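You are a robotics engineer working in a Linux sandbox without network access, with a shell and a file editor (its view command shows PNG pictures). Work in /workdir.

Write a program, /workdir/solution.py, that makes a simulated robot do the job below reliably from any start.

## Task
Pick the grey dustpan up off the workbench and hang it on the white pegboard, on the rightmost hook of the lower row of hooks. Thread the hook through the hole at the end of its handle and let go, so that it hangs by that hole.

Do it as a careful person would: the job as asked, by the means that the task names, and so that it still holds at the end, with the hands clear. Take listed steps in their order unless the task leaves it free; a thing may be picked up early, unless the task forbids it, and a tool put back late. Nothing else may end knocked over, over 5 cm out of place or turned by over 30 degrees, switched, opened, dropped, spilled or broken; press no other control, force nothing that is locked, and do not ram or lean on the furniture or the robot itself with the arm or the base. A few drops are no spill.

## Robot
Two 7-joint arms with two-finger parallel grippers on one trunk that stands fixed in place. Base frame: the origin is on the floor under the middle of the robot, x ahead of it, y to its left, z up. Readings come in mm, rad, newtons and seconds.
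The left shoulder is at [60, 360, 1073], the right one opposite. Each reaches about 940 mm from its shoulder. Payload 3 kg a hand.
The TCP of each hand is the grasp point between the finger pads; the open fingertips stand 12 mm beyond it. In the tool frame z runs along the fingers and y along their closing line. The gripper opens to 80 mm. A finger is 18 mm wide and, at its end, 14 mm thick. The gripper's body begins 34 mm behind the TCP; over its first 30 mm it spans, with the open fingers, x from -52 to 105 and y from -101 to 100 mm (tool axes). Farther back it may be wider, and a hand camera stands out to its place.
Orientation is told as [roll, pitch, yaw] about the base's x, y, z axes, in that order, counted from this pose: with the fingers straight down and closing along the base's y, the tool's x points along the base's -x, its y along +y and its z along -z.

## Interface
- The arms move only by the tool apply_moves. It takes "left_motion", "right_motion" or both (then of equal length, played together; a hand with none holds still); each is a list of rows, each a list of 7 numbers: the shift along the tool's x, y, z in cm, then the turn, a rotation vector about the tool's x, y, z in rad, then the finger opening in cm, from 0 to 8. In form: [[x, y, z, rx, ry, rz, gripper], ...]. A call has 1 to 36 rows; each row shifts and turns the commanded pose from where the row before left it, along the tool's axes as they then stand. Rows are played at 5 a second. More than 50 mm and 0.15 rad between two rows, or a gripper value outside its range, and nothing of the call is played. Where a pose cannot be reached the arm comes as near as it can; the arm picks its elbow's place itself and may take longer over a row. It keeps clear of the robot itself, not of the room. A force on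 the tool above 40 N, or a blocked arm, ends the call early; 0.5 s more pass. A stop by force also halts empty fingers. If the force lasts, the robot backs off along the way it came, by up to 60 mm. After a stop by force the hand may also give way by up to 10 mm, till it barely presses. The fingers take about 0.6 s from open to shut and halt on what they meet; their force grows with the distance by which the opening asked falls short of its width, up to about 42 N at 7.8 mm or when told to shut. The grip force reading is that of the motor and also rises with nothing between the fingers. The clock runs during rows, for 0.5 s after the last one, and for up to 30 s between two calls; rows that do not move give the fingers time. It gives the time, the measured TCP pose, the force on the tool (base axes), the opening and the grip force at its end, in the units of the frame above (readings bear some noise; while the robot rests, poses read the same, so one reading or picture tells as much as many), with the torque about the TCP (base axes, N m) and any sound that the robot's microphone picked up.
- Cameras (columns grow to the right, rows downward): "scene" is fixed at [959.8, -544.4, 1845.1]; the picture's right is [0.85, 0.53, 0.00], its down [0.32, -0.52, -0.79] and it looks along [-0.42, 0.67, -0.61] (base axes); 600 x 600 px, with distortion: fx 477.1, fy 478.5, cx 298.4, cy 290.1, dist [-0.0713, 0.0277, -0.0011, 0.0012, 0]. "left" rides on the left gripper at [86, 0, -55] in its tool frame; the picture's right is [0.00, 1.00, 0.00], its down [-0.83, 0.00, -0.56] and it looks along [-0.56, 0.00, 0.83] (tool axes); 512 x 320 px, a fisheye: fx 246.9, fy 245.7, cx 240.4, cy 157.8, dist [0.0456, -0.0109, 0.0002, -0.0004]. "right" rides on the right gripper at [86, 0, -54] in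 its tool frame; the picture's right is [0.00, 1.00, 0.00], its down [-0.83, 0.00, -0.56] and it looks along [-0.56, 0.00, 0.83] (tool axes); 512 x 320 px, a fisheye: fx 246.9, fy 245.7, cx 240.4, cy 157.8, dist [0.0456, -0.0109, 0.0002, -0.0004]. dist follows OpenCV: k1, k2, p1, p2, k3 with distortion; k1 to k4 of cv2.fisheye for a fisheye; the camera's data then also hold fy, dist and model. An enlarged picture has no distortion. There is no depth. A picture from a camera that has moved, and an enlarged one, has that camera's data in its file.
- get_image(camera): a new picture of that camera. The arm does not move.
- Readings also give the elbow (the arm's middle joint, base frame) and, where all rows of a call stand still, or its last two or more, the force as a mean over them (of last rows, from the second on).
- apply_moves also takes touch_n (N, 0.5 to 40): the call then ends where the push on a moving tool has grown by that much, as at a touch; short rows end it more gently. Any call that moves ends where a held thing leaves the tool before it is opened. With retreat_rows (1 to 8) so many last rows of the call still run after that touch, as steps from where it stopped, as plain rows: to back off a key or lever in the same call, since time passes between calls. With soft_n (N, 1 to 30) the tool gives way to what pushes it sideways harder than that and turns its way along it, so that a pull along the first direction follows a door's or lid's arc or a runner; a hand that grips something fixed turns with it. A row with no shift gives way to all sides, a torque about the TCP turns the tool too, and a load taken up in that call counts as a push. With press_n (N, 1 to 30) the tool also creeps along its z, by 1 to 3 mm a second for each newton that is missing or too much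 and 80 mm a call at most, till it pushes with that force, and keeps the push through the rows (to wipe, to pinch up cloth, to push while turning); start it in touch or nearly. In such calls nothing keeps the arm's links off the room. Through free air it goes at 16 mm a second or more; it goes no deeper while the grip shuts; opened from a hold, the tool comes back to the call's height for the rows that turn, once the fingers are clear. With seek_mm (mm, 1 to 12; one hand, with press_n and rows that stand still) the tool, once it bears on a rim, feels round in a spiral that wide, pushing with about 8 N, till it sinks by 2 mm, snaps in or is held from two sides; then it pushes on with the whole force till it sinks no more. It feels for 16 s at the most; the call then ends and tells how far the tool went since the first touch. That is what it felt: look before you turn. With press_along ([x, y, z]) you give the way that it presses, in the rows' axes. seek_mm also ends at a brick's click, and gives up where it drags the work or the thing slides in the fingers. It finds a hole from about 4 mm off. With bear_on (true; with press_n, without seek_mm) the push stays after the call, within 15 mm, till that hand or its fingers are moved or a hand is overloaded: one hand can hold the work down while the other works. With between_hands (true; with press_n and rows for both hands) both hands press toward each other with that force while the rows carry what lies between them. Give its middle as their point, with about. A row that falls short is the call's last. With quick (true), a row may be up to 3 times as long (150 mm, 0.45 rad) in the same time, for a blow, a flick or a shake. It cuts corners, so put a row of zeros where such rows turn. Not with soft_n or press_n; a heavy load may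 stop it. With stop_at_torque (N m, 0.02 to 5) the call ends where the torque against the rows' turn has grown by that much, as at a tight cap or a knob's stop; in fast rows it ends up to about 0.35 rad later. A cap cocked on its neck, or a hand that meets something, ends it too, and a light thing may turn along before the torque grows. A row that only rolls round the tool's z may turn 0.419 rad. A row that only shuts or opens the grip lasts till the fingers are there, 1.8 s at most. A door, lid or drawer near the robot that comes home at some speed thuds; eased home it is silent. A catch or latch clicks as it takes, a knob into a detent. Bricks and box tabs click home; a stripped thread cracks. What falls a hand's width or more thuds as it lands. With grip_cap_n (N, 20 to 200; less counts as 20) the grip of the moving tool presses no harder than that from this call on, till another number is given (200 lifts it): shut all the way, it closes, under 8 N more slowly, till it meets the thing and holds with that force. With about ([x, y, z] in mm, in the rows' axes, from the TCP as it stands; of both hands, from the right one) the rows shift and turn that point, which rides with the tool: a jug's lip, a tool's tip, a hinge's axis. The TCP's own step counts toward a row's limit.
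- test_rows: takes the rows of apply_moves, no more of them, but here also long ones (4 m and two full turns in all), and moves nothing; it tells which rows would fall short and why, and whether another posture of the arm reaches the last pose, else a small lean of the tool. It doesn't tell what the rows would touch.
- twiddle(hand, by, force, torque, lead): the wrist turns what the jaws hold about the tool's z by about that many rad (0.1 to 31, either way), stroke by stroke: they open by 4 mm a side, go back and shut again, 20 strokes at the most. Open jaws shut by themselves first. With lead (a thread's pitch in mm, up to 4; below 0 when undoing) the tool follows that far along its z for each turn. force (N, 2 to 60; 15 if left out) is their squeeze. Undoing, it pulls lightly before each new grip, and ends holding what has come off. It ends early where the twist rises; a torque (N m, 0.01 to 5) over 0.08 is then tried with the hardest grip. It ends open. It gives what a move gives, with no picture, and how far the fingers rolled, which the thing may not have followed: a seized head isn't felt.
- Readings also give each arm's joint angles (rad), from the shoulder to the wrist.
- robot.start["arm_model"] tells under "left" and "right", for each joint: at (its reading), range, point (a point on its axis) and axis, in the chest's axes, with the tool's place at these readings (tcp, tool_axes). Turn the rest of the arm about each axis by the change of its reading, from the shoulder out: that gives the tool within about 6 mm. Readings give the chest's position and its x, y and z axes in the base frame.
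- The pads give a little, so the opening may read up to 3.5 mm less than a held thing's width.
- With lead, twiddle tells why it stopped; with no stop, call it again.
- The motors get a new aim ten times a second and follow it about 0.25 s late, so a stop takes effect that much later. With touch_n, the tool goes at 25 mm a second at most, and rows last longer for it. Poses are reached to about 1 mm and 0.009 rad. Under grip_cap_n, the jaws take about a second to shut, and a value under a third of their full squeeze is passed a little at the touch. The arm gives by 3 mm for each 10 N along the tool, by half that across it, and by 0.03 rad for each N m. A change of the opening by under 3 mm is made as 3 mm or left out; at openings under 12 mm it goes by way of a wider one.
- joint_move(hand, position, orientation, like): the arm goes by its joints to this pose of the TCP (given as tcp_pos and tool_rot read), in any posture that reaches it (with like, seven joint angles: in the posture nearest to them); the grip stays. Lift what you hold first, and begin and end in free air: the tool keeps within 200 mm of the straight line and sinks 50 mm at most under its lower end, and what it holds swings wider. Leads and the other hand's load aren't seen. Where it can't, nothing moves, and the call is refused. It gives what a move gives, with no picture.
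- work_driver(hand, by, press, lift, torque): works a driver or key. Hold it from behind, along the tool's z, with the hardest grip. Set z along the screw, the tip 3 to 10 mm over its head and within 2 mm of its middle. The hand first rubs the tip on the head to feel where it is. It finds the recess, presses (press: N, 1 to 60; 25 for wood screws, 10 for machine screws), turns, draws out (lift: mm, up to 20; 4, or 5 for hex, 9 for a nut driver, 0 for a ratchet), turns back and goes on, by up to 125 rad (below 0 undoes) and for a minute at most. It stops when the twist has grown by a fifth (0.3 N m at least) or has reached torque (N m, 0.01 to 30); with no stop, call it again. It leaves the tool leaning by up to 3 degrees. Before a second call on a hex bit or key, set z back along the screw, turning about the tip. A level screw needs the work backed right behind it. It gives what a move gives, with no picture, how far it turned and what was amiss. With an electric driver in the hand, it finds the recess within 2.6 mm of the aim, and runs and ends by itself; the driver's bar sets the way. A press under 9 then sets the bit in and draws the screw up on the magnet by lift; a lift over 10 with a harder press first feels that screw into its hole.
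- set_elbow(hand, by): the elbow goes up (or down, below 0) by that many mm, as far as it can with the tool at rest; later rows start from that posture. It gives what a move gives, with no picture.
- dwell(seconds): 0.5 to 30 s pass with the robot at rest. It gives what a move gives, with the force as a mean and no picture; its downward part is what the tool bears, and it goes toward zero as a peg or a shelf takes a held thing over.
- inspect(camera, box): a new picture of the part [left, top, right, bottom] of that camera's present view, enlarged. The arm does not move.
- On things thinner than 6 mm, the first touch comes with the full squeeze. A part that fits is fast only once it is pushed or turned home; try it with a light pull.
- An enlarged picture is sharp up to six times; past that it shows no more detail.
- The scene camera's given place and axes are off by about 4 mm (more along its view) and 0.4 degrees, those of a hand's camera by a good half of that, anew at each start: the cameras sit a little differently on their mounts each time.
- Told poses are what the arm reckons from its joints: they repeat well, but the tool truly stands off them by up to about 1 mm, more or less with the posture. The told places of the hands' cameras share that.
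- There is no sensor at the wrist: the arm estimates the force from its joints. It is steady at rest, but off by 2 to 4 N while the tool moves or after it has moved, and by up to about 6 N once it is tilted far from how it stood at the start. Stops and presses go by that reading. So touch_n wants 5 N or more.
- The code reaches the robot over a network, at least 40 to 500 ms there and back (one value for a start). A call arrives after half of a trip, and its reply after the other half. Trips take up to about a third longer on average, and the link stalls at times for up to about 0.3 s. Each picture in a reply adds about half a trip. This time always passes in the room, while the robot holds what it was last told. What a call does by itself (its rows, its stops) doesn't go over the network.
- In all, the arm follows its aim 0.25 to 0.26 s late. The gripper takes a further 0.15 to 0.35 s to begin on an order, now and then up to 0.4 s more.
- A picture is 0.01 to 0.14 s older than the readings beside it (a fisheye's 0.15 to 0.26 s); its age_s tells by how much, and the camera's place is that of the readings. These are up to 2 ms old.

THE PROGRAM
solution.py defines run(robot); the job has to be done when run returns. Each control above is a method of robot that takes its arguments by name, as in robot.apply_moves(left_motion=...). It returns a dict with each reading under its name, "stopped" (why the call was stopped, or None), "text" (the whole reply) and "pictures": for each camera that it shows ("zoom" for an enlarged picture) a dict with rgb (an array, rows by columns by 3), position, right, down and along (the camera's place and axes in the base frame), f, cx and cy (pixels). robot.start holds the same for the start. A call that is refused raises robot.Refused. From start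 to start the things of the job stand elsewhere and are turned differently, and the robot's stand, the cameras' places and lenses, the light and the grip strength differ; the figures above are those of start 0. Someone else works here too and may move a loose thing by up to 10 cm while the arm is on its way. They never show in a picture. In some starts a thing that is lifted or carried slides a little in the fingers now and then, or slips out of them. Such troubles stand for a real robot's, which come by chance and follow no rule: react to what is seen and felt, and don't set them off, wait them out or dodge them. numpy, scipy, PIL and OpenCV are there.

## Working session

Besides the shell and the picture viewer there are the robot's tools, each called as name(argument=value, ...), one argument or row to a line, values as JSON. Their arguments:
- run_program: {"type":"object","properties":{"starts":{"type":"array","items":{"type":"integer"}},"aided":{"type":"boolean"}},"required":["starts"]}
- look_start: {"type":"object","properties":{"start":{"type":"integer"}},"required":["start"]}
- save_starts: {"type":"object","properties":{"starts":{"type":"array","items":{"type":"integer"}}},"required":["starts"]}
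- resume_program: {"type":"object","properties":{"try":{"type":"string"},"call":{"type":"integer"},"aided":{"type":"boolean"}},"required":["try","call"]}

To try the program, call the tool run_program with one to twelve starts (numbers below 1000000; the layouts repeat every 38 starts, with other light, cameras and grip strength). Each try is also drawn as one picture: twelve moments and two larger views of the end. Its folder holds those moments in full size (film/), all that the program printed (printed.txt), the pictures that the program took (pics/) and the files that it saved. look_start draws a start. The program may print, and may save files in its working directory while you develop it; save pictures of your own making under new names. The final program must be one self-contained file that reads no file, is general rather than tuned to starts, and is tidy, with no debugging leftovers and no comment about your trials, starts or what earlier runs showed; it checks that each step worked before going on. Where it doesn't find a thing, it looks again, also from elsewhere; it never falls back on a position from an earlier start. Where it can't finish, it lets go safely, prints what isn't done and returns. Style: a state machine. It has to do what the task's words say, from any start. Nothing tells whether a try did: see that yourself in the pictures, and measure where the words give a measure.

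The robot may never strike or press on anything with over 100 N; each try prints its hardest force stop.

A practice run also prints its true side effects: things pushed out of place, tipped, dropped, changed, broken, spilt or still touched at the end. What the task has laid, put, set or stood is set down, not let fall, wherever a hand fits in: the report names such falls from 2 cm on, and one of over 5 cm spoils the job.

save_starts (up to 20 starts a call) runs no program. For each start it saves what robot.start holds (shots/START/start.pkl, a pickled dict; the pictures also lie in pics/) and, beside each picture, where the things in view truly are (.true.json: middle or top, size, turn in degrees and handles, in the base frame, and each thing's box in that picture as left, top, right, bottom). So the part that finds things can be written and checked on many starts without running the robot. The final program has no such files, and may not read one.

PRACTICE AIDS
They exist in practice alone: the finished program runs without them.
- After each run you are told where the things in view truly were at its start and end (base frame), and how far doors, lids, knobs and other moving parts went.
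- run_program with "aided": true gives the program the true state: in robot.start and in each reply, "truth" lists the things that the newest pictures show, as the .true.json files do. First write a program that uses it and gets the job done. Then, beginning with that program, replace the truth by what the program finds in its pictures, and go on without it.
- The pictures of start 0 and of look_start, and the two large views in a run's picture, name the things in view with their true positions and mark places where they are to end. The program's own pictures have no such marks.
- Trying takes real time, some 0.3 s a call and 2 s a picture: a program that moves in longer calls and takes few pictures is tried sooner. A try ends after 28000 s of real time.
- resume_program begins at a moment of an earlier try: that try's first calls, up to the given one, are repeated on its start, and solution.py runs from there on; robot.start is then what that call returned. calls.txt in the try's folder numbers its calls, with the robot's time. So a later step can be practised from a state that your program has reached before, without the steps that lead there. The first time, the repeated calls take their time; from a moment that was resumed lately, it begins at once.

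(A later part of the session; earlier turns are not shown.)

View /workdir/dev/a.jpg

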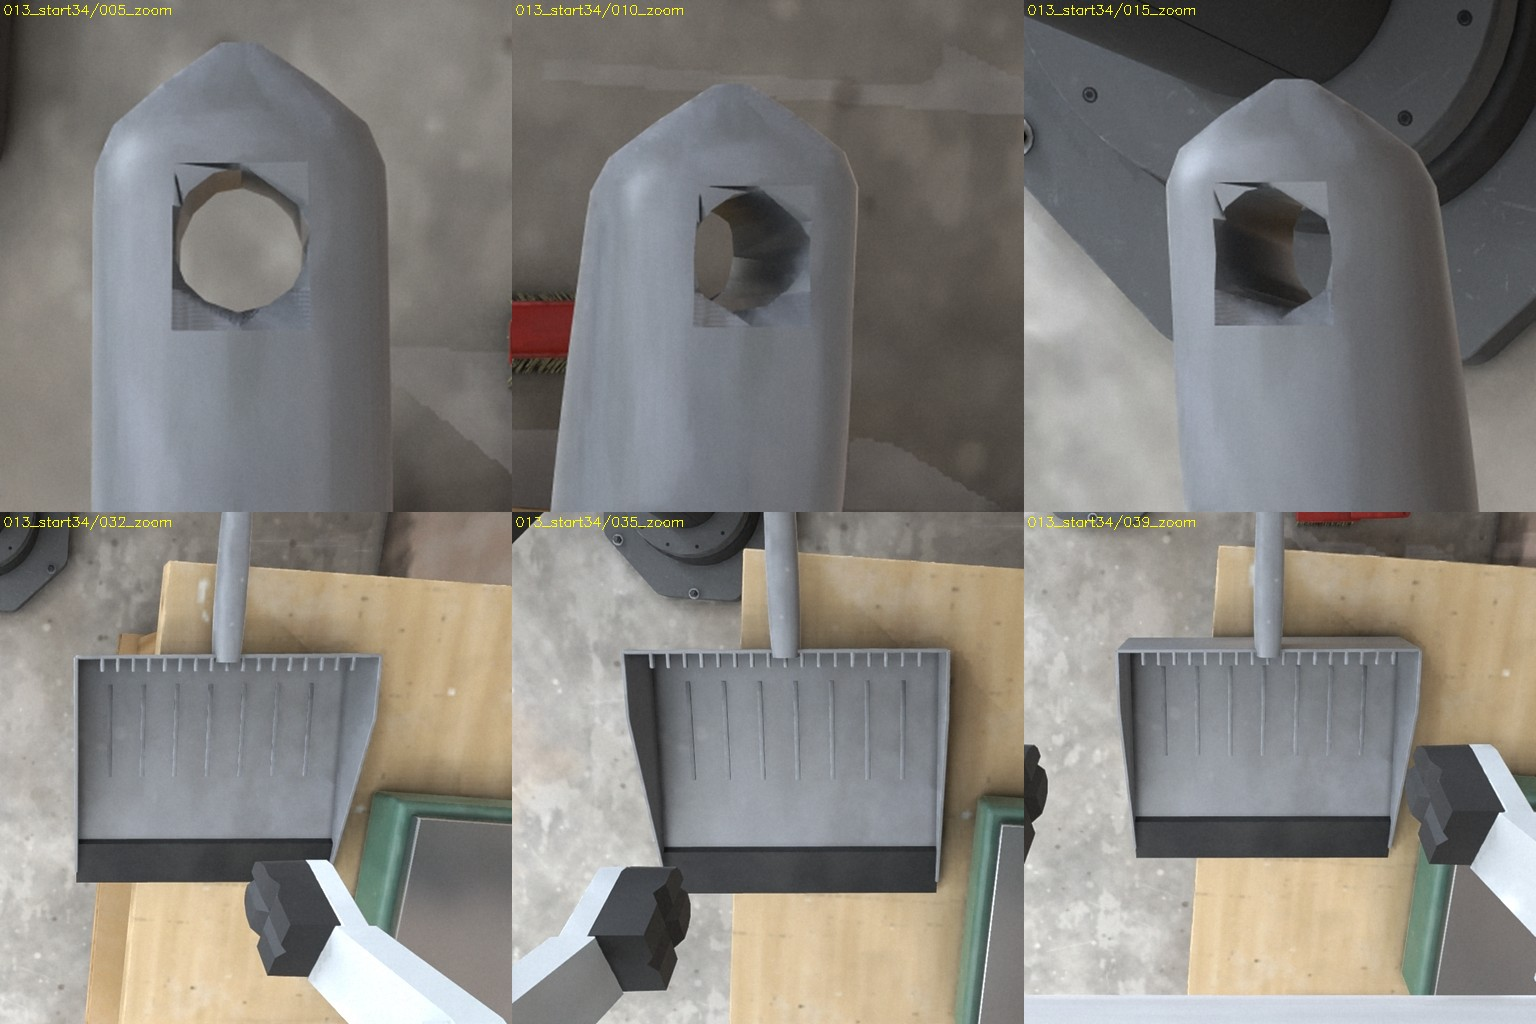

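```bash
cd /workdir && ls -la . src dev runs && cat src/*.py
```

```text
.:
total 40
drwxr-xr-x  8 agent agent 4096 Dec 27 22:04 .
drwxr-xr-x 22 root  root  4096 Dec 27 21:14 ..
drwxr-xr-x  2 agent agent 4096 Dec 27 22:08 dev
drwxr-xr-x  2 agent agent 4096 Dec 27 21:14 pics
drwxr-xr-x 13 agent agent 4096 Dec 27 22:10 runs
drwxr-xr-x 40 agent agent 4096 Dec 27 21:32 shots
-rw-r--r--  1 agent agent 6547 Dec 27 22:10 solution.py
drwxr-xr-x  2 agent agent 4096 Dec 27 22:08 src
drwxr-xr-x  3 agent agent 4096 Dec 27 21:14 start0

dev:
total 2992
drwxr-xr-x 2 agent agent   4096 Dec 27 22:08 .
drwxr-xr-x 8 agent agent   4096 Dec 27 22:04 ..
-rw-r--r-- 1 agent agent 234682 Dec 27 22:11 a.jpg
-rw-r--r-- 1 agent agent    578 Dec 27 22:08 env.py
-rw-r--r-- 1 agent agent   5944 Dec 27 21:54 lib.py
-rw-r--r-- 1 agent agent    612 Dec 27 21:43 m.py
-rw-r--r-- 1 agent agent   1042 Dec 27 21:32 sheet.py
-rw-r--r-- 1 agent agent 876049 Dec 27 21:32 sheet0.jpg
-rw-r--r-- 1 agent agent 865289 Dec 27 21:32 sheet1.jpg
-rw-r--r-- 1 agent agent 833804 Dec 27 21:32 sheet2.jpg
-rw-r--r-- 1 agent agent 175022 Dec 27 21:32 sheet3.jpg
-rw-r--r-- 1 agent agent    861 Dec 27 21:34 t1.py
-rw-r--r-- 1 agent agent   1363 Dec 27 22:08 t10.py
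-rw-r--r-- 1 agent agent    794 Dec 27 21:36 t2.py
-rw-r--r-- 1 agent agent    879 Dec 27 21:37 t3.py
-rw-r--r-- 1 agent agent   2418 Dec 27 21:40 t4.py
-rw-r--r-- 1 agent agent   1039 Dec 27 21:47 t5.py
-rw-r--r-- 1 agent agent   1095 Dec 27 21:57 t6.py
-rw-r--r-- 1 agent agent   1874 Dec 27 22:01 t7.py
-rw-r--r-- 1 agent agent   1968 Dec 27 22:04 t8.py
-rw-r--r-- 1 agent agent    959 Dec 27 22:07 t9.py

runs:
total 52
drwxr-xr-x 13 agent agent 4096 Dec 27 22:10 .
drwxr-xr-x  8 agent agent 4096 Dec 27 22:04 ..
drwxr-xr-x  3 agent agent 4096 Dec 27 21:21 002_start1
drwxr-xr-x  4 agent agent 4096 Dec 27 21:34 004_start0
drwxr-xr-x  4 agent agent 4096 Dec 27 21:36 005_start0
drwxr-xr-x  4 agent agent 4096 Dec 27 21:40 006_start0
drwxr-xr-x  4 agent agent 4096 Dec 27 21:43 007_start34
drwxr-xr-x  4 agent agent 4096 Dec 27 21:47 008_start34
drwxr-xr-x  4 agent agent 4096 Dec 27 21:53 009_start34
drwxr-xr-x  4 agent agent 4096 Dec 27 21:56 010_start34
drwxr-xr-x  4 agent agent 4096 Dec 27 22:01 011_start34
drwxr-xr-x  4 agent agent 4096 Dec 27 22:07 012_start0
drwxr-xr-x  4 agent agent 4096 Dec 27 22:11 013_start34

src:
total 28
drwxr-xr-x 2 agent agent 4096 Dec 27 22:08 .
drwxr-xr-x 8 agent agent 4096 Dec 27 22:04 ..
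-rw-r--r-- 1 agent agent 2533 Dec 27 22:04 10_geometry.py
-rw-r--r-- 1 agent agent 2729 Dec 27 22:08 20_shapes.py
-rw-r--r-- 1 agent agent 4689 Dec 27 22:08 30_arm.py
-rw-r--r-- 1 agent agent 3359 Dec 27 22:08 40_plan.py
import cv2
import numpy as np
from scipy import ndimage, optimize
from scipy.spatial.transform import Rotation

# Lengths are in mm and angles in rad. A pose is a 4 x 4 matrix.

X, Y, Z = np.eye(3)
DEG = np.pi / 180
HANDS = ("left", "right")


# ------------------------------------------------------------------ geometry

def unit(v):
    v = np.asarray(v, float)
    return v / np.maximum(np.linalg.norm(v, axis=-1, keepdims=True), 1e-12)


def pose(rot=None, pos=None):
    m = np.eye(4)
    if rot is not None:
        m[:3, :3] = rot
    if pos is not None:
        m[:3, 3] = pos
    return m


def shift(x, y, z):
    return pose(pos=(x, y, z))


def turn(axis, angle):
    return pose(Rotation.from_rotvec(np.asarray(axis, float) * angle).as_matrix())


def inverse(m):
    return pose(m[:3, :3].T, -m[:3, :3].T @ m[:3, 3])


def apply(m, points):
    return np.asarray(points, float) @ m[:3, :3].T + m[:3, 3]


def rotvec(rot):
    return Rotation.from_matrix(rot).as_rotvec()


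def orthonormal(rot):
    u, _, vt = np.linalg.svd(rot)
    return u @ vt


def gap(a, b):
    """The distance and the angle between two poses."""
    return np.linalg.norm(a[:3, 3] - b[:3, 3]), np.linalg.norm(rotvec(a[:3, :3].T @ b[:3, :3]))


def between(a, b, step, angle):
    """Poses along the straight way from a (left out) to b, at most so far apart."""
    dist, ang = gap(a, b)
    count = max(1, int(np.ceil(max(dist / step, ang / angle) - 1e-6)))
    part = np.arange(1, count + 1)[:, None] / count
    out = np.tile(np.eye(4), (count, 1, 1))
    out[:, :3, :3] = a[:3, :3] @ Rotation.from_rotvec(part * rotvec(a[:3, :3].T @ b[:3, :3])).as_matrix()
    out[:, :3, 3] = a[:3, 3] + part * (b[:3, 3] - a[:3, 3])
    return out


def lattice(xs, ys, zs):
    return np.stack(np.meshgrid(xs, ys, zs, indexing="ij"), -1).reshape(-1, 3).astype(float)


def balls(points, radius):
    points = np.asarray(points, float).reshape(-1, 3)
    return np.c_[points, np.full(len(points), float(radius))]


def box_distance(points, boxes):
    """Signed distance from points to the nearest of the boxes (x0, x1, y0, y1, z0, z1)."""
    nearest = np.full(points.shape[:-1], np.inf, np.float32)
    points = points.astype(np.float32)
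    for box in boxes:
        d = [np.maximum(box[2 * i] - points[..., i], points[..., i] - box[2 * i + 1]) for i in range(3)]
        outside = np.sqrt(sum(np.maximum(e, 0) ** 2 for e in d))
        nearest = np.minimum(nearest, outside + np.minimum(np.maximum(np.maximum(d[0], d[1]), d[2]), 0))
    return nearest


# ------------------------------------------------------------------ shapes of the things

# Dustpan frame: origin in the middle of the hole, x toward the handle's end, z along the hole,
# on the open side.
PAN_FLOOR = -52.0
PAN_BACK, PAN_LIP, PAN_HALF, PAN_RIM = -115.0, -327.0, 121.0, -2.0
HANDLE_SLOPE = 0.095
PAN_BALLS = np.vstack([
    balls(lattice(np.linspace(-140, -240, 4), np.linspace(-98, 98, 7), [-27]), 28),
    balls(lattice([-275, -315], np.linspace(-110, 110, 9), [-42]), 15),
    balls([(x, 0, x * HANDLE_SLOPE) for x in (3, -17, -37)], 12)])
PAN_BOXES = [(PAN_LIP, PAN_BACK, -PAN_HALF, PAN_HALF, PAN_FLOOR, PAN_RIM), (PAN_BACK, 16, -11, 11, -22, 10)]

# Board and hook frames: x to the right, y into the wall, z up. The hook's origin is the bend of its
# right prong.
WIRE = 2.5
PRONG_GAP = 22.0
TIP_LENGTH, TIP_RISE = 19.6, 64 * DEG
TIP = TIP_LENGTH * np.array([0, -np.cos(TIP_RISE), np.sin(TIP_RISE)])
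ROOT = np.array([0, 79.0, -3.7])
HOOK_OUT = 83.0
SHELF_BOX = (-800, -104, -14, HOOK_OUT, -215, -175)

# Drill frame: origin on the bench under the spindle, y from the drill's front toward its column.
DRILL_FOOT = (-100, 100, -103, 197, 0, 40)
DRILL_HEAD = (-52, 52, -46, 194, 275, 410)
DRILL_BOXES = [DRILL_FOOT, DRILL_HEAD, (-96, 96, -92, 120, 40, 66), (-96, 96, 76, 98, 66, 96),
               (-26, 26, 120, 172, 40, 275), (-20, 20, -20, 20, 115, 275), (-60, 60, -56, 282, 405, 468),
               (-54, 54, 180, 282, 275, 410), (-20, 20, 130, 180, 468, 492), (-40, -5, -64, -46, 300, 340),
               (52, 95, -10, 62, 315, 400), (65, 105, -62, 10, 375, 450), (70, 112, -122, -55, 435, 500)]

STAND_BOXES = [(-200, 200, -520, 520, 0, 745), (-200, 10, -110, 110, 745, 1550)]


def grip_on_handle(along, lean, roll=0.0):
    """The tool in the dustpan frame: across the handle, camera over the hole, leaning to the pan."""
    return (shift(along, 0, along * HANDLE_SLOPE - 1) @ turn(X, roll) @ turn(Y, -lean)
            @ pose(np.diag([1.0, -1.0, -1.0])))


# The way of the hole round the bend: turn from the tip's direction in degrees, y and z from the bend.
ROUND_THE_BEND = np.array([(0, -4.4, 9.0), (8, -2.7, 6.3), (14, -1.7, 4.8), (22, -0.6, 3.6), (31, 1.3, 2.2),
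                           (39, 3.2, 1.2), (47, 5.5, 0.5), (53, 10.0, 0.0), (54, 22.0, -0.4)])


def on_hook(place, swing, aside):
    """The dustpan in the hook frame: hole at place, swung down from the tip's direction and aside."""
    return (pose(pos=place) @ turn(X, 90 * DEG - TIP_RISE + swing) @ turn(Z, 90 * DEG + aside))


def over_tip(height, aside):
    return on_hook(TIP + height * unit(TIP), 0, aside)


def threading(aside):
    return [on_hook((0, y, z), swing * DEG, aside) for swing, y, z in ROUND_THE_BEND]


# ------------------------------------------------------------------ the arms

FINGERS_DOWN = np.diag([-1.0, 1.0, -1.0])

# Balls that cover each link, from the shoulder, with all joints at zero: (link, centre, radius).
LINK_BALLS = [
    (0, (0, 0, -180), 68), (0, (0, 0, -100), 68), (0, (0, -55, 0), 64), (1, (0, 55, 0), 64),
    (1, (0, 20, 85), 62), (1, (0, 0, 160), 60), (2, (0, 0, 235), 60), (2, (45, 35, 285), 60),
    (2, (82, 55, 316), 58), (3, (82, -50, 316), 58), (3, (45, -30, 360), 60), (3, (0, 0, 415), 60),
    (4, (0, 0, 480), 58), (4, (0, 45, 545), 46), (4, (0, 80, 610), 40), (4, (0, 72, 700), 60),
    (5, (0, 0, 700), 54), (5, (-45, 0, 690), 54), (5, (-88, 0, 672), 54), (5, (-88, 0, 730), 52),
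    (6, (-88, 0, 780), 50)]
LINK_OF_BALL = np.array([b[0] for b in LINK_BALLS])

# The gripper's body and its camera, in the tool frame.
HAND_BALLS = np.vstack([
    balls(lattice([-10, 10], np.linspace(-91, 91, 13), [-44]), 12),
    balls(lattice([0], np.linspace(-80, 80, 9), [-66, -88]), 25),
    balls(lattice([-38], [-7, 7], [-54, -70]), 16),
    balls([(0, -72, -112), (-35, 35, -122), (-50, 64, -118), (50, 0, -85)], 26),
    balls([(90, 0, -66)], 30)])


def finger_balls(opening):
    tips = lattice([-3, 3], [opening / 2 + 7], [-6, 5])
    roots = lattice([0], [opening / 2 + 15], [-24])
    one = np.vstack([balls(tips, 8), balls(roots, 14)])
    return np.vstack([one, one * (1, -1, 1, 1)])


class Arm:
    """Kinematics of one arm, for many postures at once."""

    def __init__(self, start, hand):
        model = start["arm_model"][hand]
        chest = pose(np.array(start["chest axes"]).T, start["chest position"])
        self.limits = np.array(model["range"])
        self.points = apply(chest, model["point"])
        self.axes = unit(model["axis"]) @ chest[:3, :3].T
        self.tool = chest @ pose(orthonormal(np.array(model["tool_axes"]).T), model["tcp"])
        links = self.links(-np.array([model["at"]]))[0]
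        self.points = np.array([apply(m, p) for m, p in zip(links, self.points)])
        self.axes = np.einsum("jab,jb->ja", links[:, :3, :3], self.axes)
        self.tool = links[6] @ self.tool
        self.shoulder = self.points[0]
        self.balls = np.array([(*(self.shoulder + centre), radius) for _, centre, radius in LINK_BALLS])

    def links(self, q):
        """How each link has moved from its place at zero, for each row of q."""
        cross = np.cross(np.eye(3), self.axes[:, None])
        moves = np.tile(np.eye(4), q.shape + (1, 1))
        q = q[..., None, None]
        moves[..., :3, :3] += np.sin(q) * cross + (1 - np.cos(q)) * (cross @ cross)
        moves[..., :3, 3] = self.points - np.einsum("njab,jb->nja", moves[..., :3, :3], self.points)
        for j in range(1, 7):
            moves[:, j] = moves[:, j - 1] @ moves[:, j]
        return moves

    def solve(self, q, targets, rounds=4):
        """The postures reached from q by least joint motion, and whether they meet the targets."""
        q = np.array(q, float)
        for left in range(rounds, -1, -1):
            links = self.links(q)
            tool = links[:, 6] @ self.tool
            error = np.c_[(targets[:, :3, 3] - tool[:, :3, 3]) / 300,
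                          rotvec(targets[:, :3, :3] @ tool[:, :3, :3].transpose(0, 2, 1))]
            met = np.abs(error).max(1) < 3e-3
            if not left or met.all():
                return q, met
            axes = np.einsum("njab,jb->nja", links[..., :3, :3], self.axes)
            points = np.einsum("njab,jb->nja", links[..., :3, :3], self.points) + links[..., :3, 3]
            jac = np.concatenate([np.cross(axes, tool[:, None, :3, 3] - points) / 300, axes], 2)
            gram = jac.transpose(0, 2, 1) @ jac + 1e-3 * np.eye(6)
            step = (jac @ np.linalg.solve(gram, error[..., None]))[..., 0]
            step *= np.minimum(1, 0.35 / np.maximum(np.abs(step).max(1, keepdims=True), 1e-9))
            q = np.clip(q + step, self.limits[:, 0], self.limits[:, 1])

    def slack(self, q):
        """How far the nearest joint is from its stop."""
        return np.minimum(q - self.limits[:, 0], self.limits[:, 1] - q).min(-1)

    def shape(self, q, in_tool):
        """The balls of the links, then those given in the tool frame, and the tool's poses."""
        links = self.links(np.atleast_2d(q))
        tool = links[:, 6] @ self.tool
        own = links[:, LINK_OF_BALL]
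        centres = np.concatenate([
            np.einsum("nkab,kb->nka", own[..., :3, :3], self.balls[:, :3]) + own[..., :3, 3],
            in_tool[:, :3] @ tool[:, :3, :3].transpose(0, 2, 1) + tool[:, None, :3, 3]], 1)
        return centres, np.r_[self.balls[:, 3], in_tool[:, 3]], tool


# ------------------------------------------------------------------ planning

class Space:
    """What one arm has to keep clear of, and its ways among these things."""

    def __init__(self, arm, obstacles, other, opening, load=None):
        self.arm = arm
        self.obstacles = [(inverse(frame), boxes) for frame, boxes in obstacles]
        self.other = other
        self.in_tool = np.vstack([HAND_BALLS, finger_balls(opening)])
        self.load_from = len(LINK_BALLS) + len(self.in_tool)
        if load is not None:
            self.in_tool = np.vstack([self.in_tool, np.c_[apply(load, PAN_BALLS[:, :3]), PAN_BALLS[:, 3]]])
        self.rng = np.random.default_rng(0)

    def clearances(self, q):
        """The room left round the links, the hand and the load, for each row of q."""
        centres, radii, _ = self.arm.shape(q, self.in_tool)
        links = len(LINK_BALLS)
        room = np.full(centres.shape[:2], 200.0)
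        moving = centres[:, 4:]
        for into, boxes in self.obstacles:
            room[:, 4:] = np.minimum(room[:, 4:], box_distance(apply(into, moving), boxes) - radii[4:])

        def apart(a, b, b_radii):
            square = (a ** 2).sum(-1)[..., None] + (b ** 2).sum(-1)[..., None, :] - 2 * a @ np.swapaxes(b, -1, -2)
            return (np.sqrt(np.maximum(square, 0)) - b_radii).min(-1)

        room = np.minimum(room, apart(centres, self.other[:, :3], self.other[:, 3]) - radii - 15)
        upper = LINK_OF_BALL <= 3
        room[:, links:] = np.minimum(room[:, links:], apart(
            centres[:, links:], centres[:, :links][:, upper], radii[:links][upper]) - radii[links:] - 15)
        load = room[:, self.load_from:].min(1) if len(radii) > self.load_from else np.full(len(room), 200.0)
        return room[:, :links].min(1), room[:, links:self.load_from].min(1), load

    def clearance(self, q):
        return np.minimum.reduce(self.clearances(q))

    def postures(self, targets, seeds=10, near=None):
        """Postures that reach each target: the index of the target, and the posture."""
        index = np.repeat(np.arange(len(targets)), seeds)
        targets = np.asarray(targets)[index]
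        away = targets[:, :3, 3] - self.arm.shoulder
        sense = self.arm.axes[0, 2]
        swivel = self.rng.uniform(-1.3, 1.3, len(index))
        q = np.tile([0, 0.2, 0, 1.5, 0, 1.5, 0], (len(index), 1))
        q[:, 0] = sense * np.arctan2(away[:, 1], away[:, 0]) + swivel
        q[:, 2] = -swivel
        q[:, 1] += self.rng.uniform(-0.7, 0.5, len(index))
        q[:, 4] = self.rng.uniform(-1, 1, len(index))
        q[:, 6] = self.rng.uniform(*self.arm.limits[6], len(index))
        if near is not None:
            q[::seeds] = near
        q, met = self.arm.solve(q, targets, 30)
        return index[met], q[met]

    def trace(self, q, ways):
        """Follows straight ways (one for each row of q), as the arm does. Gives the last postures,
        and along each way the least joint slack and the least room round links, hand and load."""
        slack = self.arm.slack(q)
        room = np.array(self.clearances(q))
        for targets in np.swapaxes(ways, 0, 1):
            q, met = self.arm.solve(q, targets, 6)
            slack = np.where(met, np.minimum(slack, self.arm.slack(q)), -1)
            room = np.minimum(room, self.clearances(q))
        return q, slack, room
```

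```bash
cd /workdir && cat dev/lib.py dev/env.py dev/m.py dev/t10.py && cat solution.py | tail -80
```

```text
import numpy as np, cv2, pickle
from scipy.spatial.transform import Rotation as Rot
R0=np.diag([-1.,1.,-1.])
def rpy2R(r): return Rot.from_euler('xyz',r).as_matrix()@R0
def R2rpy(R): return Rot.from_matrix(R@R0.T).as_euler('xyz')
def unit(v): v=np.asarray(v,float); return v/np.linalg.norm(v)
class Cam:
    def __init__(s,p):
        s.p=p; s.rgb=p.get('rgb'); s.pos=np.array(p['position'],float)
        R=np.array([p['right'],p['down'],p['along']],float); u,_,vt=np.linalg.svd(R); s.R=u@vt
        s.K=np.array([[p['f'],0,p['cx']],[0,p.get('fy',p['f']),p['cy']],[0,0,1.]])
        s.model=p.get('model'); s.D=np.array(p['dist'],float) if p.get('dist') is not None else None
    def proj(s,P):
        P=np.asarray(P,float); c=(P-s.pos)@s.R.T
        x,y,z=c[...,0],c[...,1],c[...,2]
        if s.model=='fisheye':
            r=np.hypot(x,y)+1e-12; t=np.arctan2(r,z); k=s.D; t2=t*t
            d=t*(1+t2*(k[0]+t2*(k[1]+t2*(k[2]+t2*k[3]))))/r; a,b=x*d,y*d
        else:
            a,b=x/z,y/z
            if s.D is not None:
                k1,k2,p1,p2,k3=s.D; r2=a*a+b*b; g=1+r2*(k1+r2*(k2+r2*k3))
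                a,b=a*g+2*p1*a*b+p2*(r2+2*a*a),b*g+p1*(r2+2*b*b)+2*p2*a*b
        return np.stack([s.K[0,0]*a+s.K[0,2],s.K[1,1]*b+s.K[1,2]],-1)
    def ray(s,uv):
        uv=np.asarray(uv,float).reshape(-1,1,2)
        if s.model=='fisheye': n=cv2.fisheye.undistortPoints(uv,s.K,s.D)
        else: n=cv2.undistortPoints(uv,s.K,s.D)
        n=n.reshape(-1,2); d=np.c_[n,np.ones(len(n))]@s.R
        return d/np.linalg.norm(d,axis=1,keepdims=True)
    def onplane(s,uv,p0,n):
        d=s.ray(uv); t=((np.asarray(p0)-s.pos)@n)/(d@n); return s.pos+d*t[:,None]
def tri(cams,uvs):
    A=np.zeros((3,3));b=np.zeros(3);ds=[]
    for c,uv in zip(cams,uvs):
        d=c.ray(uv)[0]; M=np.eye(3)-np.outer(d,d); A+=M;b+=M@c.pos;ds.append(M)
    X=np.linalg.solve(A,b); return X,[np.linalg.norm(M@(X-c.pos)) for M,c in zip(ds,cams)]
def loadpic(path):
    import json
    p=json.load(open(path[:-4]+'.json')); p['rgb']=cv2.imread(path)[:,:,::-1].copy(); return p
def rodr(a,t):
    K=np.array([[0,-a[2],a[1]],[a[2],0,-a[0]],[-a[1],a[0],0]]); return np.eye(3)+np.sin(t)*K+(1-np.cos(t))*K@K
class Arm:
    def __init__(s,start,hand):
        m=start['arm_model'][hand]; s.q0=np.array(m['at']); s.lim=np.array(m['range']); c=np.array(start['chest position'])
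        s.P=np.array(m['point'])+c; s.A=np.array([unit(a) for a in m['axis']]); s.t=np.array(m['tcp'])+c
        u,_,vt=np.linalg.svd(np.array(m['tool_axes']).T); s.R=u@vt
    def fk(s,q):
        R=np.eye(3);t=np.zeros(3);P=[];A=[]
        for i in range(7):
            P.append(R@s.P[i]+t);A.append(R@s.A[i])
            Ri=rodr(s.A[i],q[i]-s.q0[i]); t=R@(s.P[i]-Ri@s.P[i])+t; R=R@Ri
        return R@s.t+t,R@s.R,np.array(P),np.array(A)
    def ik(s,p,R,q,it=100,m=0.03):
        q=np.array(q,float)
        for _ in range(it):
            t,Rr,P,A=s.fk(q); e=np.r_[(p-t)/300,Rot.from_matrix(R@Rr.T).as_rotvec()]
            if np.abs(e).max()<1e-3: return q,True
            J=np.r_[np.cross(A,t-P).T/300,A.T]
            dq=J.T@np.linalg.solve(J@J.T+.003*np.eye(6),e); dq*=min(1,.4/np.abs(dq).max())
            q=np.clip(q+dq,s.lim[:,0]+m,s.lim[:,1]-m)
        return q,False
def rows_to(p0,Ra,p1,Rb,g,step=40,ang=0.12,n=None):
    rv=Rot.from_matrix(Ra.T@Rb).as_rotvec()
    if n is None: n=max(1,int(np.ceil(max(np.linalg.norm(p1-p0)/step,np.linalg.norm(rv)/ang))))
    rows=[];R=Ra.copy();dR=Rot.from_rotvec(rv/n).as_matrix()
    for i in range(n):
        rows.append([float(v) for v in np.r_[R.T@(p1-p0)/n/10,rv/n,g]]);R=R@dR
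    return rows
CT=np.array([[0,1,0],[-.829,0,-.559],[-.559,0,.829]]).T
def lookpose(cp,tg,dnhint=(0,0,1)):
    al=unit(tg-cp); rt=unit(np.cross(dnhint,al)); dn=np.cross(al,rt)
    u,_,vt=np.linalg.svd(np.array([rt,dn,al]).T@CT.T); R=u@vt
    return cp-R@np.array([86,0,-55]),R
def truth(s):
    import json
    T={}
    for c in ('scene','left','right'):
        for t in json.load(open(f'/workdir/shots/{s}/pics/000_{c}.true.json'))['things']: T[t['name']]=t
    return T
def roomframe(T):
    h=T['bottom right pegboard hook']; a=np.radians(h['yaw']); t=np.array([np.cos(a),np.sin(a),0]); n=np.array([-t[1],t[0],0])
    return np.array([h['top'][0],h['top'][1],0.]),np.array([t,n,[0,0,1.]])
def start(s): return pickle.load(open(f'/workdir/shots/{s}/start.pkl','rb'))
Z=np.array([0,0,1.])
class Bot:
    def __init__(s,robot): s.r=robot; s.s=robot.start; s.g={'left':8,'right':8}
    def pose(s,h): return np.array(s.s[h+'_tcp_pos']),rpy2R(s.s[h+'_tool_rot'])
    def rows(s,h,rows,**kw):
        for i in range(0,len(rows),36):
            s.s=s.r.apply_moves(**{h+'_motion':rows[i:i+36]},**kw)
            if s.s['stopped']: print('STOP',s.s['stopped']); break
    def go(s,h,p,R,g=None,step=40,ang=.12,say=True,**kw):
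        if g is not None: s.g[h]=g
        s.rows(h,rows_to(*s.pose(h),p,R,s.g[h],step,ang),**kw)
        q,Rq=s.pose(h)
        if say: print('go',p.round(1),'err',(q-p).round(1),round(np.linalg.norm(Rot.from_matrix(Rq@R.T).as_rotvec()),3),'q',s.s[h+'_joint angles'],'F',s.s[h+'_ft_force'],s.s[h+'_ft_torque'],'w',s.s[h+'_gripper_width'],s.s[h+'_gripper_force'])
    def zoom(s,cam,Q,h):
        c=Cam(s.r.get_image(camera=cam)['pictures'][cam]); u=c.proj(Q); u=np.clip(u,h,np.array(c.rgb.shape[1::-1])-h)
        r=s.r.inspect(camera=cam,box=[int(u[0]-h),int(u[1]-h),int(u[0]+h),int(u[1]+h)]); return r
def griprot(u,lean):
    # tool x toward the handle's end, tool leaning toward the pan
    x=u*np.cos(lean)+Z*np.sin(lean); z=-Z*np.cos(lean)+u*np.sin(lean)
    return np.array([x,np.cross(z,x),z]).T
class Bot2(Bot):
    def __init__(s,robot):
        super().__init__(robot); s.cmd={h:s.pose(h) for h in('left','right')}
    def go(s,h,p,R,g=None,step=40,ang=.12,say=False,**kw):
        if g is not None: s.g[h]=g
        s.rows(h,rows_to(*s.cmd[h],p,R,s.g[h],step,ang),**kw)
        s.cmd[h]=s.pose(h) if s.s['stopped'] else (p,R)
import glob,sys,pickle,json,time
_src=''.join(open(f).read() for f in sorted(glob.glob('/workdir/src/*.py')))
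exec(compile(_src,'/workdir/solution_all.py','exec'))
sys.path.insert(0,'/workdir/dev')
import lib
np.set_printoptions(precision=2,suppress=True,linewidth=170)
def true_frames(s,T=None):
    T=T or lib.truth(s); o,B=lib.roomframe(T); room=pose(B.T,o)
    hook=room@shift(11,-26.7,1401); drill=room@shift(432,-319,880)
    d=T['dustpan']; c=np.array(d['centre']); pan=pose(pos=(c[0],c[1],932))@turn(Z,d['yaw']*DEG+np.pi)@shift(155.5,0,0)
    return hook,drill,pan,room
import sys,glob,cv2,numpy as np
# montage: m.py cols size files...
cols=int(sys.argv[1]); w=int(sys.argv[2]); I=[]
for f in sys.argv[3:]:
    im=cv2.imread(f); im=cv2.resize(im,(w,int(w*im.shape[0]/im.shape[1])),interpolation=cv2.INTER_AREA); cv2.putText(im,'/'.join(f.split('/')[-3::2])[:-4],(3,14),0,.45,(0,255,255),1); I.append(im)
rows=[]
for k in range(0,len(I),cols):
    r=I[k:k+cols]; h=max(i.shape[0] for i in r); r=[np.pad(i,((0,h-i.shape[0]),(0,0),(0,0))) for i in r]; r=np.hstack(r); rows.append(np.pad(r,((0,0),(0,cols*w-r.shape[1]),(0,0))))
cv2.imwrite('/workdir/dev/a.jpg',np.vstack(rows),[1,90])
from env import *
for s in range(38):
    st=lib.start(s); hook,drill,pan,room=true_frames(s); line=f'{s:2d} '
    obs=[(drill,DRILL_BOXES),(hook,[SHELF_BOX,(-2000,2000,HOOK_OUT,300,-1400,1000)]),(room,[(122,2000,-640,75,0,880)]),(np.eye(4),STAND_BOXES)]
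    for h in HANDS:
        A=Arm(st,h); other=np.array([[0,0,0,1.]])
        sp=Space(A,obs,other,38)
        G=[(a,l,r) for a in(-76,-68,-58) for l in(5,15,25) for r in (0,)]
        idx,q=sp.postures([pan@grip_on_handle(a,l*DEG,r*DEG) for a,l,r in G],20)
        best='-'
        if len(q):
            ways=np.array([[shift(0,0,z)@pan@grip_on_handle(G[i][0],G[i][1]*DEG) for z in(25,50,75,100)] for i in idx])
            _,sl,rm=sp.trace(q,ways); sc=np.minimum.reduce([sl*100,rm[0]-10,rm[1]]); k=sc.argmax(); best=f'{G[idx[k]]} sl{sl[k]:.2f} L{rm[0,k]:.0f} H{rm[1,k]:.0f} q4 {q[k,3]:.1f}'
        line+=f'| {h[0]} pick {best:42s} hang '
        for l,asd in((5,10),(25,10),(25,35)):
            g=grip_on_handle(-68,l*DEG); sp=Space(A,obs,other,22,inverse(g))
            way=np.array([hook@p@g for p in [over_tip(40,asd*DEG),over_tip(15,asd*DEG)]+threading(asd*DEG)])
            idx,q=sp.postures(way[:1],30)
            if len(q):
                _,sl,rm=sp.trace(q,np.tile(way,(len(q),1,1,1))); sl=np.where(rm[0]>10,sl,-2); line+=f'{sl.max():5.2f} '
            else: line+='  -   '
    print(line)
    K=np.array([[0,-a[2],a[1]],[a[2],0,-a[0]],[-a[1],a[0],0]]); return np.eye(3)+np.sin(t)*K+(1-np.cos(t))*K@K
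class Arm:
    def __init__(s,start,hand):
        m=start['arm_model'][hand]; s.q0=np.array(m['at']); s.lim=np.array(m['range']); c=np.array(start['chest position'])
        s.P=np.array(m['point'])+c; s.A=np.array([unit(a) for a in m['axis']]); s.t=np.array(m['tcp'])+c
        u,_,vt=np.linalg.svd(np.array(m['tool_axes']).T); s.R=u@vt
    def fk(s,q):
        R=np.eye(3);t=np.zeros(3);P=[];A=[]
        for i in range(7):
            P.append(R@s.P[i]+t);A.append(R@s.A[i])
            Ri=rodr(s.A[i],q[i]-s.q0[i]); t=R@(s.P[i]-Ri@s.P[i])+t; R=R@Ri
        return R@s.t+t,R@s.R,np.array(P),np.array(A)
    def ik(s,p,R,q,it=100,m=0.03):
        q=np.array(q,float)
        for _ in range(it):
            t,Rr,P,A=s.fk(q); e=np.r_[(p-t)/300,Rot.from_matrix(R@Rr.T).as_rotvec()]
            if np.abs(e).max()<1e-3: return q,True
            J=np.r_[np.cross(A,t-P).T/300,A.T]
            dq=J.T@np.linalg.solve(J@J.T+.003*np.eye(6),e); dq*=min(1,.4/np.abs(dq).max())
            q=np.clip(q+dq,s.lim[:,0]+m,s.lim[:,1]-m)
        return q,False
def rows_to(p0,Ra,p1,Rb,g,step=40,ang=0.12,n=None):
    rv=Rot.from_matrix(Ra.T@Rb).as_rotvec()
    if n is None: n=max(1,int(np.ceil(max(np.linalg.norm(p1-p0)/step,np.linalg.norm(rv)/ang))))
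    rows=[];R=Ra.copy();dR=Rot.from_rotvec(rv/n).as_matrix()
    for i in range(n):
        rows.append([float(v) for v in np.r_[R.T@(p1-p0)/n/10,rv/n,g]]);R=R@dR
    return rows
CT=np.array([[0,1,0],[-.829,0,-.559],[-.559,0,.829]]).T
def lookpose(cp,tg,dnhint=(0,0,1)):
    al=unit(tg-cp); rt=unit(np.cross(dnhint,al)); dn=np.cross(al,rt)
    u,_,vt=np.linalg.svd(np.array([rt,dn,al]).T@CT.T); R=u@vt
    return cp-R@np.array([86,0,-55]),R
def truth(s):
    import json
    T={}
    for c in ('scene','left','right'):
        for t in json.load(open(f'/workdir/shots/{s}/pics/000_{c}.true.json'))['things']: T[t['name']]=t
    return T
def roomframe(T):
    h=T['bottom right pegboard hook']; a=np.radians(h['yaw']); t=np.array([np.cos(a),np.sin(a),0]); n=np.array([-t[1],t[0],0])
    return np.array([h['top'][0],h['top'][1],0.]),np.array([t,n,[0,0,1.]])
def start(s): return pickle.load(open(f'/workdir/shots/{s}/start.pkl','rb'))
Z=np.array([0,0,1.])
class Bot:
    def __init__(s,robot): s.r=robot; s.s=robot.start; s.g={'left':8,'right':8}
    def pose(s,h): return np.array(s.s[h+'_tcp_pos']),rpy2R(s.s[h+'_tool_rot'])
    def rows(s,h,rows,**kw):
        for i in range(0,len(rows),36):
            s.s=s.r.apply_moves(**{h+'_motion':rows[i:i+36]},**kw)
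            if s.s['stopped']: print('STOP',s.s['stopped']); break
    def go(s,h,p,R,g=None,step=40,ang=.12,say=True,**kw):
        if g is not None: s.g[h]=g
        s.rows(h,rows_to(*s.pose(h),p,R,s.g[h],step,ang),**kw)
        q,Rq=s.pose(h)
        if say: print('go',p.round(1),'err',(q-p).round(1),round(np.linalg.norm(Rot.from_matrix(Rq@R.T).as_rotvec()),3),'q',s.s[h+'_joint angles'],'F',s.s[h+'_ft_force'],s.s[h+'_ft_torque'],'w',s.s[h+'_gripper_width'],s.s[h+'_gripper_force'])
    def zoom(s,cam,Q,h):
        c=Cam(s.r.get_image(camera=cam)['pictures'][cam]); u=c.proj(Q); u=np.clip(u,h,np.array(c.rgb.shape[1::-1])-h)
        r=s.r.inspect(camera=cam,box=[int(u[0]-h),int(u[1]-h),int(u[0]+h),int(u[1]+h)]); return r
def griprot(u,lean):
    # tool x toward the handle's end, tool leaning toward the pan
    x=u*np.cos(lean)+Z*np.sin(lean); z=-Z*np.cos(lean)+u*np.sin(lean)
    return np.array([x,np.cross(z,x),z]).T
class Bot2(Bot):
    def __init__(s,robot):
        super().__init__(robot); s.cmd={h:s.pose(h) for h in('left','right')}
    def go(s,h,p,R,g=None,step=40,ang=.12,say=False,**kw):
        if g is not None: s.g[h]=g
        s.rows(h,rows_to(*s.cmd[h],p,R,s.g[h],step,ang),**kw)
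        s.cmd[h]=s.pose(h) if s.s['stopped'] else (p,R)
def run(robot):
    b=Bot2(robot); T={t['name']:t for t in b.s['truth']}; h='left'
    d=T['dustpan']; c=np.array(d['centre']); c[2]=880; a=np.radians(d['yaw']); u=-np.array([np.cos(a),np.sin(a),0]); v=np.cross(Z,u)
    hole=c+u*155.5+Z*52
    R=griprot(u,np.radians(25)); cam=R@np.array([86,0,-55])
    b.go(h,hole+Z*300-cam,R)
    for du,dv in ((-10,0),(-10,55),(-10,-55),(-65,0),(20,0)):
        b.go(h,hole+Z*130+u*du+v*dv-cam,R); b.zoom(h,hole,32); b.zoom(h,hole-u*45,100)
    for du,dv in ((-120,130),(-120,-100),(-30,0)):
        b.go(h,hole+Z*380+u*du+v*dv-cam,R); b.zoom(h,hole-u*200-Z*30,105)
```

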